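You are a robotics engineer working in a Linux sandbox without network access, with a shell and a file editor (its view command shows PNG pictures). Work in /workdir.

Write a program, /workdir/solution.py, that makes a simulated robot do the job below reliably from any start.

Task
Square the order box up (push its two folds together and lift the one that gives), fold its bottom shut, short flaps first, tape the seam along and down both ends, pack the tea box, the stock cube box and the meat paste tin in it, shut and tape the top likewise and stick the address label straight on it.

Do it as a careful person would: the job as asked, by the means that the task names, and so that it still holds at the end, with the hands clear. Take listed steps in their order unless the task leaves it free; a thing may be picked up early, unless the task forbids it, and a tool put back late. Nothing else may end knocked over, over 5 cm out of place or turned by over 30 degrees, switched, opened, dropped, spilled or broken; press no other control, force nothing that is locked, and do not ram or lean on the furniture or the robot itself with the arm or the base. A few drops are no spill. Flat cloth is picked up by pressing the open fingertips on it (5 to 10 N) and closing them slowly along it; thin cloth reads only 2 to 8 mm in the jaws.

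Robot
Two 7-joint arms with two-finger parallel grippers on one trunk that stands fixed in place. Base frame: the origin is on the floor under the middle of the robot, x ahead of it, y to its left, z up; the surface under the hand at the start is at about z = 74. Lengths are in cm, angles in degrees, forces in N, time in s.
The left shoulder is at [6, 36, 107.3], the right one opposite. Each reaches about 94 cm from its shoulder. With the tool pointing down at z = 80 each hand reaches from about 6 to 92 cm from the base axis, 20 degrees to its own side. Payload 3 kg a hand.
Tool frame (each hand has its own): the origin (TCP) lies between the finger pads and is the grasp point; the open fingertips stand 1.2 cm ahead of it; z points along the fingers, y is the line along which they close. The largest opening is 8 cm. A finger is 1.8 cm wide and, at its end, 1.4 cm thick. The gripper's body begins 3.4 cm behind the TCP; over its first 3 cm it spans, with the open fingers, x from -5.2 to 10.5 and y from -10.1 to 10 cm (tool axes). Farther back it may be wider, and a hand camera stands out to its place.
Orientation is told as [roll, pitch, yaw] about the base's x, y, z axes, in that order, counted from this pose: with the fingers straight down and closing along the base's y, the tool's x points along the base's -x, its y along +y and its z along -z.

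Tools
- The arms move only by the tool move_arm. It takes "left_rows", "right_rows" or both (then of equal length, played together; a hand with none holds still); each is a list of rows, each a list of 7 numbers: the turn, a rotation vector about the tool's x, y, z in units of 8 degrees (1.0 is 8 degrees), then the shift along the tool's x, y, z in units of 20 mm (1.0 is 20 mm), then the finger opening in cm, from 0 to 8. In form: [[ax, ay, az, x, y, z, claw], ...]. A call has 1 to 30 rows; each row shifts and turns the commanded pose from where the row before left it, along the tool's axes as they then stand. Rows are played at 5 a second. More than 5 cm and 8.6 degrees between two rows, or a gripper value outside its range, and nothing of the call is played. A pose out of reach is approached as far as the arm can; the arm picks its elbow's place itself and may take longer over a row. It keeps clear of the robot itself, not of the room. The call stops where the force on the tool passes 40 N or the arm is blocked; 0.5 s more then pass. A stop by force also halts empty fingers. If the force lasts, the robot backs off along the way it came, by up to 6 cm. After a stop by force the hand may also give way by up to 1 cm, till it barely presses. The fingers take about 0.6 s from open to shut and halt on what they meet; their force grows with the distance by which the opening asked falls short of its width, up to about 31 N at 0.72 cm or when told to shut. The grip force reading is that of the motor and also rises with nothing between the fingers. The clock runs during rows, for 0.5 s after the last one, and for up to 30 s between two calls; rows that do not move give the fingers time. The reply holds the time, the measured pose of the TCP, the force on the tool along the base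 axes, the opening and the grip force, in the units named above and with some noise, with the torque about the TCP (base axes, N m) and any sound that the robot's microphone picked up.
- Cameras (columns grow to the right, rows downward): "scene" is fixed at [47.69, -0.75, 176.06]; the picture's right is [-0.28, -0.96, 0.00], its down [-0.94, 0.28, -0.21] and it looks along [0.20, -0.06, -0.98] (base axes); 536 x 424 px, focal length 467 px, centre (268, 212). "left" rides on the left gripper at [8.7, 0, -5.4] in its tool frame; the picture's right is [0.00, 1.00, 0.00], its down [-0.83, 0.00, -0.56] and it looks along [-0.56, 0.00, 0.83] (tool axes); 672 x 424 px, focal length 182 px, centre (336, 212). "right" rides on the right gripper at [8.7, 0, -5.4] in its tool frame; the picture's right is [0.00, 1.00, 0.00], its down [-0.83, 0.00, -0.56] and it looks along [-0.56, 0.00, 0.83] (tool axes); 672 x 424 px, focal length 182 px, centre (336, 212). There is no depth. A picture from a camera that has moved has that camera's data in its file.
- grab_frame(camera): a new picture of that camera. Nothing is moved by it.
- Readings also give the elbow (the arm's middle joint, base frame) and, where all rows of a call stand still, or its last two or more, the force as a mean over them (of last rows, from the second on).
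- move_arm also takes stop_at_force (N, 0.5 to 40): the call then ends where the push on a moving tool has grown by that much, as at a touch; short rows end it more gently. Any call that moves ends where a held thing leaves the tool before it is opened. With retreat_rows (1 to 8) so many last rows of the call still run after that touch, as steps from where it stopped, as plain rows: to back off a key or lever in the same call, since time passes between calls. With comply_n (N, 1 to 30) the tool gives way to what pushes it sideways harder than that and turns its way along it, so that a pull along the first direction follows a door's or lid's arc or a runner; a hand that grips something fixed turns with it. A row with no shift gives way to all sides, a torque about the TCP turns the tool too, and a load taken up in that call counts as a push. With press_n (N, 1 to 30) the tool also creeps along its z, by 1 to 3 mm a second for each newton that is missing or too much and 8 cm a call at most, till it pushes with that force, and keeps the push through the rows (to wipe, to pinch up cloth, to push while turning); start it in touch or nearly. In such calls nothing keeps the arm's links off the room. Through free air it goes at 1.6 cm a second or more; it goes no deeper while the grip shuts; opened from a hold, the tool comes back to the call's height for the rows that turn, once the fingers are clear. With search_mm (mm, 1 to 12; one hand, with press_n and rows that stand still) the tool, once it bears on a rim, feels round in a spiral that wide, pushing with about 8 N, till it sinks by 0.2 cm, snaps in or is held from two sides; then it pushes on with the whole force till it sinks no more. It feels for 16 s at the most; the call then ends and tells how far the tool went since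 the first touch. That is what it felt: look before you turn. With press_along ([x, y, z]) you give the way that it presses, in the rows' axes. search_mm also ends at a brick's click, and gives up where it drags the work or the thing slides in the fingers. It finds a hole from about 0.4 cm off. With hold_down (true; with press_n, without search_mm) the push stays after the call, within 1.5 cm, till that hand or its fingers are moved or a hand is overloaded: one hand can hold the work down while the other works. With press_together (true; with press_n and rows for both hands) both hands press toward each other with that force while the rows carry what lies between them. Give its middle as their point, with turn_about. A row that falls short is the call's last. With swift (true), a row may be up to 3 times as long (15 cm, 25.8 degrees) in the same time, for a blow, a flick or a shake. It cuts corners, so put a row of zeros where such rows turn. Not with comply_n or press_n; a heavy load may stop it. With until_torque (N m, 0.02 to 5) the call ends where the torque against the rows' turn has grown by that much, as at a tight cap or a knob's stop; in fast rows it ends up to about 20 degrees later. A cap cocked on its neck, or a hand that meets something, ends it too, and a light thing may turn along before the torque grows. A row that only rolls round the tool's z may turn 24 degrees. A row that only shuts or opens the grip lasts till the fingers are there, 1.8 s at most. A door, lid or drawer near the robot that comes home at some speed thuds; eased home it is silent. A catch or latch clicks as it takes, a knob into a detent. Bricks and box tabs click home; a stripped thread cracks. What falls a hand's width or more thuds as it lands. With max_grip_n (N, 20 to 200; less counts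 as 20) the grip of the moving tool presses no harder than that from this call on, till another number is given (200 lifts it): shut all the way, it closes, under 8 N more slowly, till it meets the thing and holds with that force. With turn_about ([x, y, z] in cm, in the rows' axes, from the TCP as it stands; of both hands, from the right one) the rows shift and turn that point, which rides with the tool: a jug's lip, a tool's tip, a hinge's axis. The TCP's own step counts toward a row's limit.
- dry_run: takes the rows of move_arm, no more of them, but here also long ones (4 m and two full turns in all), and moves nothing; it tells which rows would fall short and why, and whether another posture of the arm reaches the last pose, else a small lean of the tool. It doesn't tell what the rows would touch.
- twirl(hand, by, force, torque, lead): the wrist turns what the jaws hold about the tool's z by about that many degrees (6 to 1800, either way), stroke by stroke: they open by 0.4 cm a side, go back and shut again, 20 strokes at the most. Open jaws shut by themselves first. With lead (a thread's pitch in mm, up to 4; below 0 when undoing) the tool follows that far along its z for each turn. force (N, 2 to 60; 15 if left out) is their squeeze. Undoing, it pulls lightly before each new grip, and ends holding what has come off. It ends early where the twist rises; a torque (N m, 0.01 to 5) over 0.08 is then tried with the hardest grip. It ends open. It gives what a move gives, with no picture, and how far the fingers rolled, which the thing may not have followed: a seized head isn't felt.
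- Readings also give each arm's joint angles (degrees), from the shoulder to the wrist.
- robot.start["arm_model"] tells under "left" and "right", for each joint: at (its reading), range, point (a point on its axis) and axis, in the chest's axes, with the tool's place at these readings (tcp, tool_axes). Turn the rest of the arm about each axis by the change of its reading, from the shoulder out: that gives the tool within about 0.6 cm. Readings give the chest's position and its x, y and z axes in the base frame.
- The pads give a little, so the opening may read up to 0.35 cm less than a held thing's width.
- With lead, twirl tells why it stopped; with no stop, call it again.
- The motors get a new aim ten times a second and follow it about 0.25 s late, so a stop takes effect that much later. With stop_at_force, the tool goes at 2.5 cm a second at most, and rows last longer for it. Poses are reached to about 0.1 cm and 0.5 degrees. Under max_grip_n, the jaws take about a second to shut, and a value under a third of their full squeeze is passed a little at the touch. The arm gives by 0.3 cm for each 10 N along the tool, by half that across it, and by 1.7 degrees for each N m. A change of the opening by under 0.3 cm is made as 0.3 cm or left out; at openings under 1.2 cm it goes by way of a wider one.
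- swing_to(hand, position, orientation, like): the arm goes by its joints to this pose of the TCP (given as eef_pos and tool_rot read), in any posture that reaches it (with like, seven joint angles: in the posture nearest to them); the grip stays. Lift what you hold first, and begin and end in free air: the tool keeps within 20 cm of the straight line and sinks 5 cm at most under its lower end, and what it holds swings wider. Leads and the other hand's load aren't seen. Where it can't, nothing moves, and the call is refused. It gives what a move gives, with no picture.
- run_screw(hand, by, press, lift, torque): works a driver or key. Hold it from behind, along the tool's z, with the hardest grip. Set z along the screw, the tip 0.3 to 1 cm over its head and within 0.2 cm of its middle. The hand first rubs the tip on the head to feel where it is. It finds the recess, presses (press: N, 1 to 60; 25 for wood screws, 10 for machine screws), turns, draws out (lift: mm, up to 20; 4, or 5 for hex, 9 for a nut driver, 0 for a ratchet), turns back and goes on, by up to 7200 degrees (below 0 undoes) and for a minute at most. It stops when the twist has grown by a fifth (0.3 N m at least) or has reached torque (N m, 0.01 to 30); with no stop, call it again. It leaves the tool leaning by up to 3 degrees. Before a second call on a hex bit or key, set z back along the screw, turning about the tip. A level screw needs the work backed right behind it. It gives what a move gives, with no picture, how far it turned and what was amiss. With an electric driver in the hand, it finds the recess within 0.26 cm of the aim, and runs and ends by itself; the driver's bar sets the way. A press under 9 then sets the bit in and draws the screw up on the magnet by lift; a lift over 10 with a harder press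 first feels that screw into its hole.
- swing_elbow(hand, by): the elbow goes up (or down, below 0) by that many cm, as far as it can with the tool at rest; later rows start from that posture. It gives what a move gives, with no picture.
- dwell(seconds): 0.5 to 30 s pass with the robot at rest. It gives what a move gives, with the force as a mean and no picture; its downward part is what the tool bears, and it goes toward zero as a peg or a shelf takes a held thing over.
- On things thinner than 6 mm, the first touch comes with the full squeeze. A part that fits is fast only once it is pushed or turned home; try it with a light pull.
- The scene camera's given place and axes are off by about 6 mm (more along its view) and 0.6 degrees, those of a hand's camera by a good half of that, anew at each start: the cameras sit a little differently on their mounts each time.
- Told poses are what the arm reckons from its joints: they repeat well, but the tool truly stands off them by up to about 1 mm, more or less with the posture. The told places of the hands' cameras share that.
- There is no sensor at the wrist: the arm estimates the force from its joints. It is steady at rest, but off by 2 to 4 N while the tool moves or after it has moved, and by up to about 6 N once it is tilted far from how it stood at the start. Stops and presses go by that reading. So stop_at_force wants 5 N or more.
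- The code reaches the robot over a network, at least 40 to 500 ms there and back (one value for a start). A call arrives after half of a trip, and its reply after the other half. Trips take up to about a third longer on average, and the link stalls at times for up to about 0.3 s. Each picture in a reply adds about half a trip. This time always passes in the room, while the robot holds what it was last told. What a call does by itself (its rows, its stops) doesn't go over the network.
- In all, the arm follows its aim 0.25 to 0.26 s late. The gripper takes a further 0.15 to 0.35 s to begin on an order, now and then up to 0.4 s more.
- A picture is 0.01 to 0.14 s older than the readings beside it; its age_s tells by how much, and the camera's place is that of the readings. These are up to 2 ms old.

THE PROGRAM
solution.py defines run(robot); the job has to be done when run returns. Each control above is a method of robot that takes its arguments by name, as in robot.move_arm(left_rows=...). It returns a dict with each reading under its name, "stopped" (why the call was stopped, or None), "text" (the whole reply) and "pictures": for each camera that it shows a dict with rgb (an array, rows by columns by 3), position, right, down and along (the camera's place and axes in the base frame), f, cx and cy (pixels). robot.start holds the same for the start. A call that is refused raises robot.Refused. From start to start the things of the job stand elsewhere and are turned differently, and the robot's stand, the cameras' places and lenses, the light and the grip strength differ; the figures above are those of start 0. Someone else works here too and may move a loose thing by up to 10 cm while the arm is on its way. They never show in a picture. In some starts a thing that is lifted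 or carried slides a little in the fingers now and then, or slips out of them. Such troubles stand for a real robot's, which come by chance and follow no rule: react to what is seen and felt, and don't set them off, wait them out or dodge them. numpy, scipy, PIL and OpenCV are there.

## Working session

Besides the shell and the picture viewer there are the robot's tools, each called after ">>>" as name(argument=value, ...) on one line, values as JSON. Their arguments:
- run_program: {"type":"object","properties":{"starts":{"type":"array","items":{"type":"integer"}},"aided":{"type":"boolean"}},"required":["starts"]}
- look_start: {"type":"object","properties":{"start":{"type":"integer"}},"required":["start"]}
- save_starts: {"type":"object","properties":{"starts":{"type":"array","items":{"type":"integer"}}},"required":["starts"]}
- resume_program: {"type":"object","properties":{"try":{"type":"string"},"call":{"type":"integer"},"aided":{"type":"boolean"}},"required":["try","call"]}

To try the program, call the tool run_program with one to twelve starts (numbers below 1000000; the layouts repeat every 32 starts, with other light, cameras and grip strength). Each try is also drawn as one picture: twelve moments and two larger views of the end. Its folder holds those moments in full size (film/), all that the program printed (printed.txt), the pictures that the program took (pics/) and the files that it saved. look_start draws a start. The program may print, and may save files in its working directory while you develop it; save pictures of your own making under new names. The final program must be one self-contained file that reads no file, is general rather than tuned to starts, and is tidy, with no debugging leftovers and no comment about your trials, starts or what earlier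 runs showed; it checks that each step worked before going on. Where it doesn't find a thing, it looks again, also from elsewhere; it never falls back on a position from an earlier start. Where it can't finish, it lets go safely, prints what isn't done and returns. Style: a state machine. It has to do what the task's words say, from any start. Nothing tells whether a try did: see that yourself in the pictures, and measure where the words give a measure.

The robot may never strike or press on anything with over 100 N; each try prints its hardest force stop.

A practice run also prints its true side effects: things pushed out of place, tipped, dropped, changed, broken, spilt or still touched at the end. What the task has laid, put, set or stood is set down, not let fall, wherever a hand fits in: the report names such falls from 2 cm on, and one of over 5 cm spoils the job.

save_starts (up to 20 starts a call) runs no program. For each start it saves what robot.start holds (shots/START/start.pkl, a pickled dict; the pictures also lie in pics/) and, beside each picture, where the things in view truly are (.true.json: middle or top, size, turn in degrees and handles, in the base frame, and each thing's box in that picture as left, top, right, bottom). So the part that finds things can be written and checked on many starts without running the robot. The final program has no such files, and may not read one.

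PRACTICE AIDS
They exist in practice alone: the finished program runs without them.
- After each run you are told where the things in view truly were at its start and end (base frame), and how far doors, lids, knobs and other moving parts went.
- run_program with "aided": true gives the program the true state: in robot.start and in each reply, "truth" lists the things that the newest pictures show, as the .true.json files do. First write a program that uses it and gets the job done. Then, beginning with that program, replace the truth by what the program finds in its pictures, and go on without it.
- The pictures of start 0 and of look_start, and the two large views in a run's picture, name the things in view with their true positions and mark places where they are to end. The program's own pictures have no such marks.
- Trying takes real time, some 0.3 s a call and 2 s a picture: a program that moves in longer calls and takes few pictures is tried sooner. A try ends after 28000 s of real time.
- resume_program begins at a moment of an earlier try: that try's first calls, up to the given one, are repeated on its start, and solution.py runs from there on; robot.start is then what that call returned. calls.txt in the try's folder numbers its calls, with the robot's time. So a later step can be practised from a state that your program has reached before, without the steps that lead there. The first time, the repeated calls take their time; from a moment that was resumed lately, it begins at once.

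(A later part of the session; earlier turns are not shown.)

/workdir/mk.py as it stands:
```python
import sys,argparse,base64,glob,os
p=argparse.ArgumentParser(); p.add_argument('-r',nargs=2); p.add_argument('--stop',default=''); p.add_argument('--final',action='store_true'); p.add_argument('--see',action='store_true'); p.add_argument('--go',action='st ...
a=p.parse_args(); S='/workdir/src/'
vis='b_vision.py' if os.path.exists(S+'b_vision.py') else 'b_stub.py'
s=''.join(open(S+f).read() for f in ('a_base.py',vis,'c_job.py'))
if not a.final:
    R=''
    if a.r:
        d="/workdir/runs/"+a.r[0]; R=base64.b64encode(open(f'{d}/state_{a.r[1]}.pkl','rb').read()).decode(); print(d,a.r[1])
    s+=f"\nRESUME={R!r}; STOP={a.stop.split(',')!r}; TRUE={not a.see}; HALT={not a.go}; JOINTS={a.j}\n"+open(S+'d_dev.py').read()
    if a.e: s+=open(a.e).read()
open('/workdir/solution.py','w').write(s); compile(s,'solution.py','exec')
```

>>> resume_program(try="121_start1", call=132, aided=true)

```text
start 1: the program ran to its end; ended at 795 s after 239 calls; force stops 0; side effects: none; picture: runs/140_start1/film.png
truly, at the start (base frame, cm): order box middle [73.4, 3.7, 74.2], turned -93.0 degrees; tea box middle [72.0, 21.3, 76.0], turned -172.0 degrees; order box inside top [68.9, 3.9, 82.8], turned -93.0 degrees; stock cube box middle [82.9, -30.7, 75.4], turned -84.0 degrees; meat paste tin middle [61.4, -29.2, 75.9], turned -83.0 degrees; address label middle [67.2, 33.9, 81.5], turned -52.0 degrees; order box back bottom flap middle [63.0, -12.7, 75.2], turned to 0.0 degrees (shut 90.0, open 0.0); label feeder middle [69.2, 35.5, 77.7], turned -52.0 degrees; order box back wall middle [72.4, -13.3, 75.2], turned to 178.0 degrees (shut 90.0, open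 0.0); order box left bottom flap middle [64.6, 7.7, 74.9], turned to 0.0 degrees (shut 90.0, open 0.0); order box left wall middle [73.6, 7.2, 74.9], turned to 2.0 degrees (shut 90.0, open 0.0); order box front bottom flap middle [64.0, 4.2, 74.2], turned to 0.0 degrees (shut 90.0, open 0.0); order box back top flap middle [81.8, -13.8, 75.2], turned to 0.0 degrees (shut 90.0, open 0.0); order box left top flap middle [82.6, 6.7, 74.9], turned to 0.0 degrees (shut 90.0, open 0.0); order box front top flap middle [82.8, 3.1, 74.2], turned to 0.0 degrees (shut 90.0, open 0.0); red tape gun middle [84.7, -45.1, 76.9], turned 4.0 degrees
truly, at the end (base frame, cm): order box middle [60.6, -12.9, 87.6], turned -11.0 degrees; tea box middle [74.2, 23.1, 76.0], turned -177.0 degrees; stock cube box middle [82.9, -30.7, 75.4], turned -84.0 degrees; meat paste tin middle [61.4, -29.2, 75.9], turned -83.0 degrees; address label middle [67.2, 33.9, 81.5], turned -52.0 degrees; order box front bottom flap middle [61.2, -9.9, 95.7], turned to 45.4 degrees (shut 90.0, open 0.0); order box back bottom flap middle [64.0, 1.1, 95.8], turned to 44.2 degrees (shut 90.0, open 0.0); order box left bottom flap middle [54.8, -3.0, 92.4], turned to 89.2 degrees (shut 90.0, open 0.0); order box back wall middle [64.6, 4.0, 87.6], turned to 92.3 degrees (shut 90.0, open 0.0); order box right bottom flap middle [70.3, -5.8, 92.0], turned to 94.3 degrees (shut 90.0, open 0.0); order box left wall middle [50.6, -2.0, 87.6], turned to 87.7 degrees (shut 90.0, open 0.0); red tape gun middle [64.6, 19.8, 79.7], turned -136.0 degrees; order box front top flap middle [60.6, -12.8, 78.3], turned to 1.0 degrees (shut 90.0, open 0.0); order box back top flap middle [64.6, 4.0, 78.3], turned to 0.1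 degrees (shut 90.0, open 0.0); order box left top flap middle [50.6, -2.0, 78.7], turned to 0.0 degrees (shut 90.0, open 0.0); label feeder middle [69.2, 35.5, 77.7], turned -52.0 degrees
truly, parts that move: order box back bottom flap turns from 90 (shut) to 0 (open) degrees: 0 at the start, 0 to 44.2 on the way, 44.2 at the end; order box back wall turns from 90 (shut) to 0 (open) degrees: 178 at the start, 92.3 to 178 on the way, 92.3 at the end; order box left bottom flap turns from 90 (shut) to 0 (open) degrees: 0 at the start, 0 to 89.2 on the way, 89.2 at the end; order box left wall turns from 90 (shut) to 0 (open) degrees: 2 at the start, 2 to 87.7 on the way, 87.7 at the end; order box front bottom flap turns from 90 (shut) to 0 (open) degrees: 0 at the start, 0 to 45.4 on the way, 45.4 at the end; order box back top flap turns from 90 (shut) to 0 (open) degrees: 0 at the start, 0 to 0.1 on the way, 0.1 at the end; order box left top flap turns from 90 (shut) to 0 (open) degrees: 0 at the start, 0 to 0 on the way, 0 at the end; order box front top flap turns from 90 (shut) to 0 (open) degrees: 0 at the start, 0 to 1 on the way, 1 at the end
tape: the tape gun did not lie where the right hand could take it
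tape: the tape gun is not to be seen
tape: the tape gun is not to be seen
tape: the tape gun is not to be seen
tape: the tape gun is not to be seen
tape: the tape gun is not to be seen
tape: the tape gun is not to be seen
tape: the tape gun is not to be seen
tape: the tape gun is not to be seen
tape: the tape gun is not to be seen
Not done: tape the bottom, pack the goods, fold the top shut, tape the top, stick the label on, put the tape gun back
```

```bash
cd /workdir; grep -vE "^[0-9]+ t[0-9]+ l\[.*r\[" runs/140_start1/log.txt | cut -c1-200 | sed 's/ q\[[^]]*\]//g' | head -40
```

```text
== tape call 132 t234
   THING p0 tape gun None [0.0,0.0][0.0,0.0]  ([65.4, 14.5, 82.7], -166.0, 90)
   THING p2 tape gun None [0.0,0.0][0.0,0.0]  ([65.4, 14.5, 82.7], -166.0, 90)
   THING p4 tape gun None [0.0,0.0][0.0,0.0]  ([65.4, 14.5, 82.7], -166.0, 90)
   THING p6 tape gun None [0.0,0.57][0.0,0.51]  ([65.4, 14.5, 82.7], -166.0, 90)
   THING p8 tape gun None [0.0,0.55][0.55,0.0]  ([65.4, 14.5, 82.7], -166.0, 90)
   THING p10 tape gun None [0.0,0.56][0.0,0.49]  ([65.4, 14.5, 82.7], -166.0, 90)
   DROPPED p12 [64.0,13.9,196.1,49.0] [0.05, 0.05, 0.06, 0.06, 0.51, 0.51, 0.14, 0.14, 0.11, 0.11] ([65.4, 14.5, 82.7], -166.0, 90, [[70.2, 15.7, 90.8]])
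170 swing right [5, -32, 9, 146, 0, 45, 13]
   things tea[0.95,0.0]err[0.0,-0.1,0.6] stock[0.02,0.88]err[-0.0,-0.2,-2.9] meat[0.0,1.0]err[-0.2,-0.1,0.0] label[0.85,0.61]err[-0.0,0.4,89.9]
   BOX p24 long flaps ajar -> long flaps ajar[62.8,-4.1,-10.8] [0.65,0.81][0.4,0.51][0.47,0.58] err[0.2,0.3,0.5] bbf44 fbf45 lbf89 lw88 rbf94 ([60.6, -12.9, 87.6], -11.0, 90)
173 t333 r[42.1,-57.9,40.0] F[-1,0,1] w8.01[-0.1,0.1,-0.2]  
174 t336 l[59.3,15.0,34.9] F[1,2,-1] w0.98[12.3,-7.0,-81.4]  
175 swing left [6, -3, 15, 124, 1, 45, -60]
176 t339 l[62.0,13.9,16.8] F[1,0,2] w0.98[12.3,-7.0,-81.3]  
177 t344 l[62.1,14.0,11.7] F[-1,2,4] w0.98[12.5,-7.0,-81.3]  
178 t347 l[60.0,21.9,10.2] F[1,0,-2] w0.98[12.2,-7.0,-81.4]  
179 t349 l[60.0,22.0,31.8] F[1,1,1] w0.98[12.2,-7.0,-81.4]  
SETBACK the tape gun did not lie where the right hand could take it
180 t351 l[60.0,22.0,31.8] F[1,1,1] w2.46[12.2,-7.0,-81.4]  
181 t353 r[42.0,-58.0,40.0] F[-2,0,1] w8.01[-0.1,0.1,-0.2]  
== tape call 182 t353
   DROPPED p26 None [0.14, 0.14, 0.09, 0.07, 0.12, 0.12, 0.15, 0.15, 0.14, 0.12] ([64.6, 19.8, 79.7], -136.0, 25, [[69.8, 27.0, 83.1]])
SETBACK the tape gun is not to be seen
201 t402 l[57.9,16.0,38.1] F[-2,1,0] w8.01[-0.2,-5.1,10.0]  
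202 t403 r[58.0,-24.0,38.0] F[0,0,1] w8.01[-0.3,-5.2,-9.6]  
== tape call 203 t403
   DROPPED p38 None [0.13, 0.13, 0.08, 0.07, 0.13, 0.12, 0.15, 0.16, 0.15, 0.15] ([64.6, 19.8, 79.7], -136.0, 25, [[69.8, 27.0, 83.1]])
SETBACK the tape gun is not to be seen
222 t452 l[58.0,16.0,38.0] F[-2,2,1] w8.01[0.0,-5.2,10.1]  
223 t453 r[58.0,-24.0,38.0] F[0,0,0] w8.01[-0.1,-5.1,-10.1]  
== tape call 224 t454
   DROPPED p50 None [0.14, 0.14, 0.08, 0.09, 0.13, 0.12, 0.15, 0.16, 0.15, 0.15] ([64.6, 19.8, 79.7], -136.0, 25, [[69.8, 27.0, 83.1]])
SETBACK the tape gun is not to be seen
243 t500 l[57.9,16.0,38.0] F[-1,2,-1] w8.01[0.2,-4.9,9.5]  
244 t501 r[58.0,-24.2,38.0] F[-1,1,1] w8.01[-0.2,-4.9,-9.8]  
== tape call 245 t502
   DROPPED p62 None [0.13, 0.13, 0.09, 0.09, 0.13, 0.13, 0.15, 0.15, 0.15, 0.15] ([64.6, 19.8, 79.7], -136.0, 25, [[69.8, 27.0, 83.1]])
SETBACK the tape gun is not to be seen
264 t550 l[58.0,15.9,38.0] F[-2,2,0] w8.01[0.2,-4.9,9.7]  
```

View /workdir/runs/140_start1/film.png

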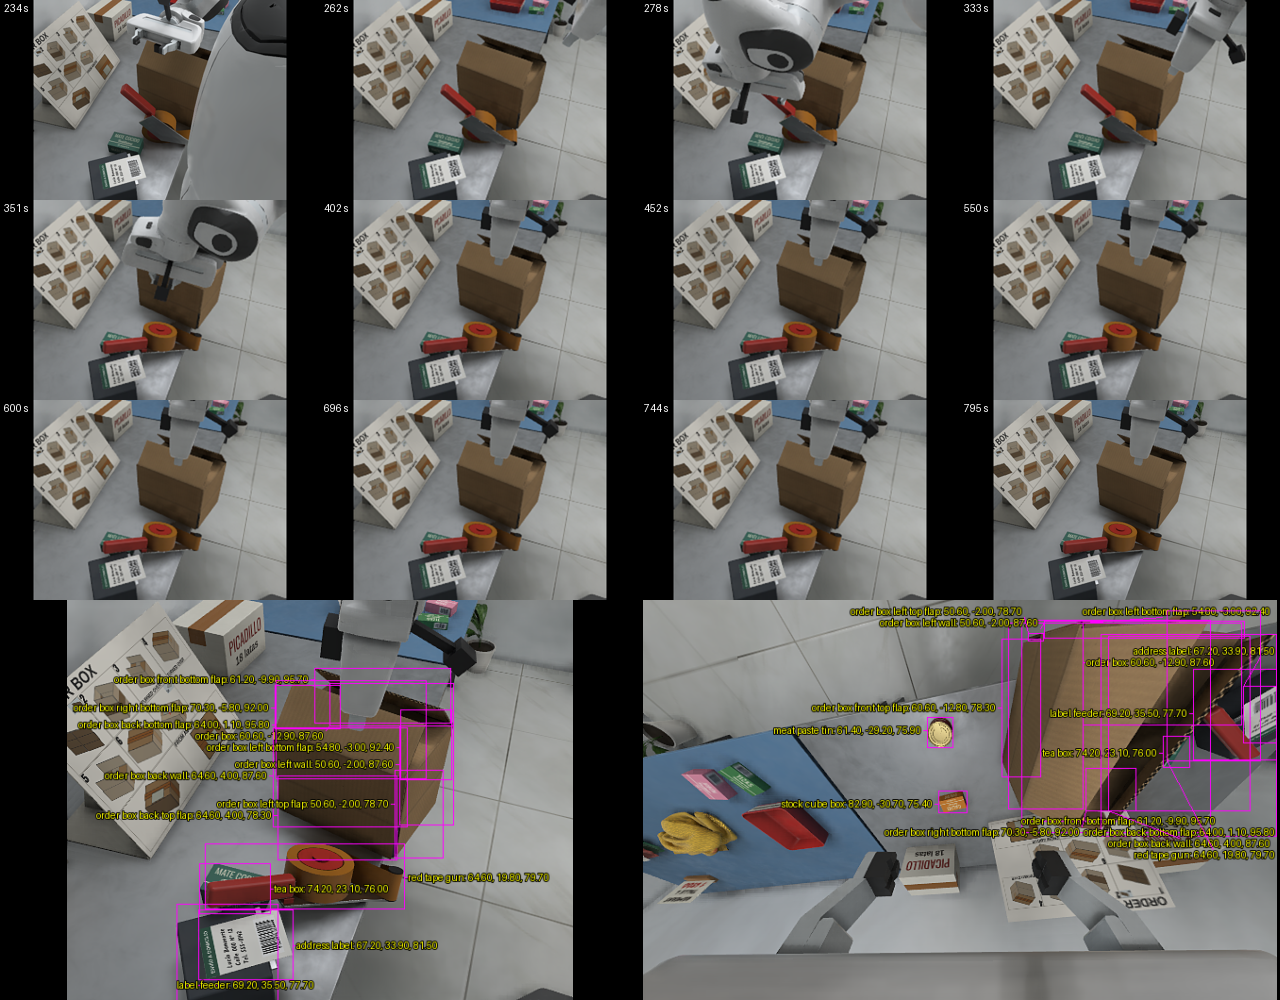

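```bash
cd /workdir; python mk.py --final; cp solution.py v/cand_141.py; rm -rf v/src_141; cp -r src v/src_141; awk 'length>120{print FILENAME": "FNR": "length}' solution.py; python -m pyflakes solution.py 2>&1 | head; python - <<'EOF'
import re,ast
s=open('/workdir/solution.py').read(); t=ast.parse(s)
names=[n.name for n in ast.walk(t) if isinstance(n,(ast.FunctionDef,ast.ClassDef))]+[x.id for n in t.body if isinstance(n,ast.Assign) for tg in n.targets for x in ast.walk(tg) if isinstance(x,ast.Name)]+[a.name for n in t.body if isinstance(n,(ast.Import,ast.ImportFrom)) for a in n.names]
print([n for n in names if len(re.findall(r'\b'+n+r'\b',s))<2])
print(re.findall(r'truth|open\(|pickle',s))
EOF
wc -l solution.py
```

```text
python3.13: No module named pyflakes
[]
[]
2029 solution.py
```

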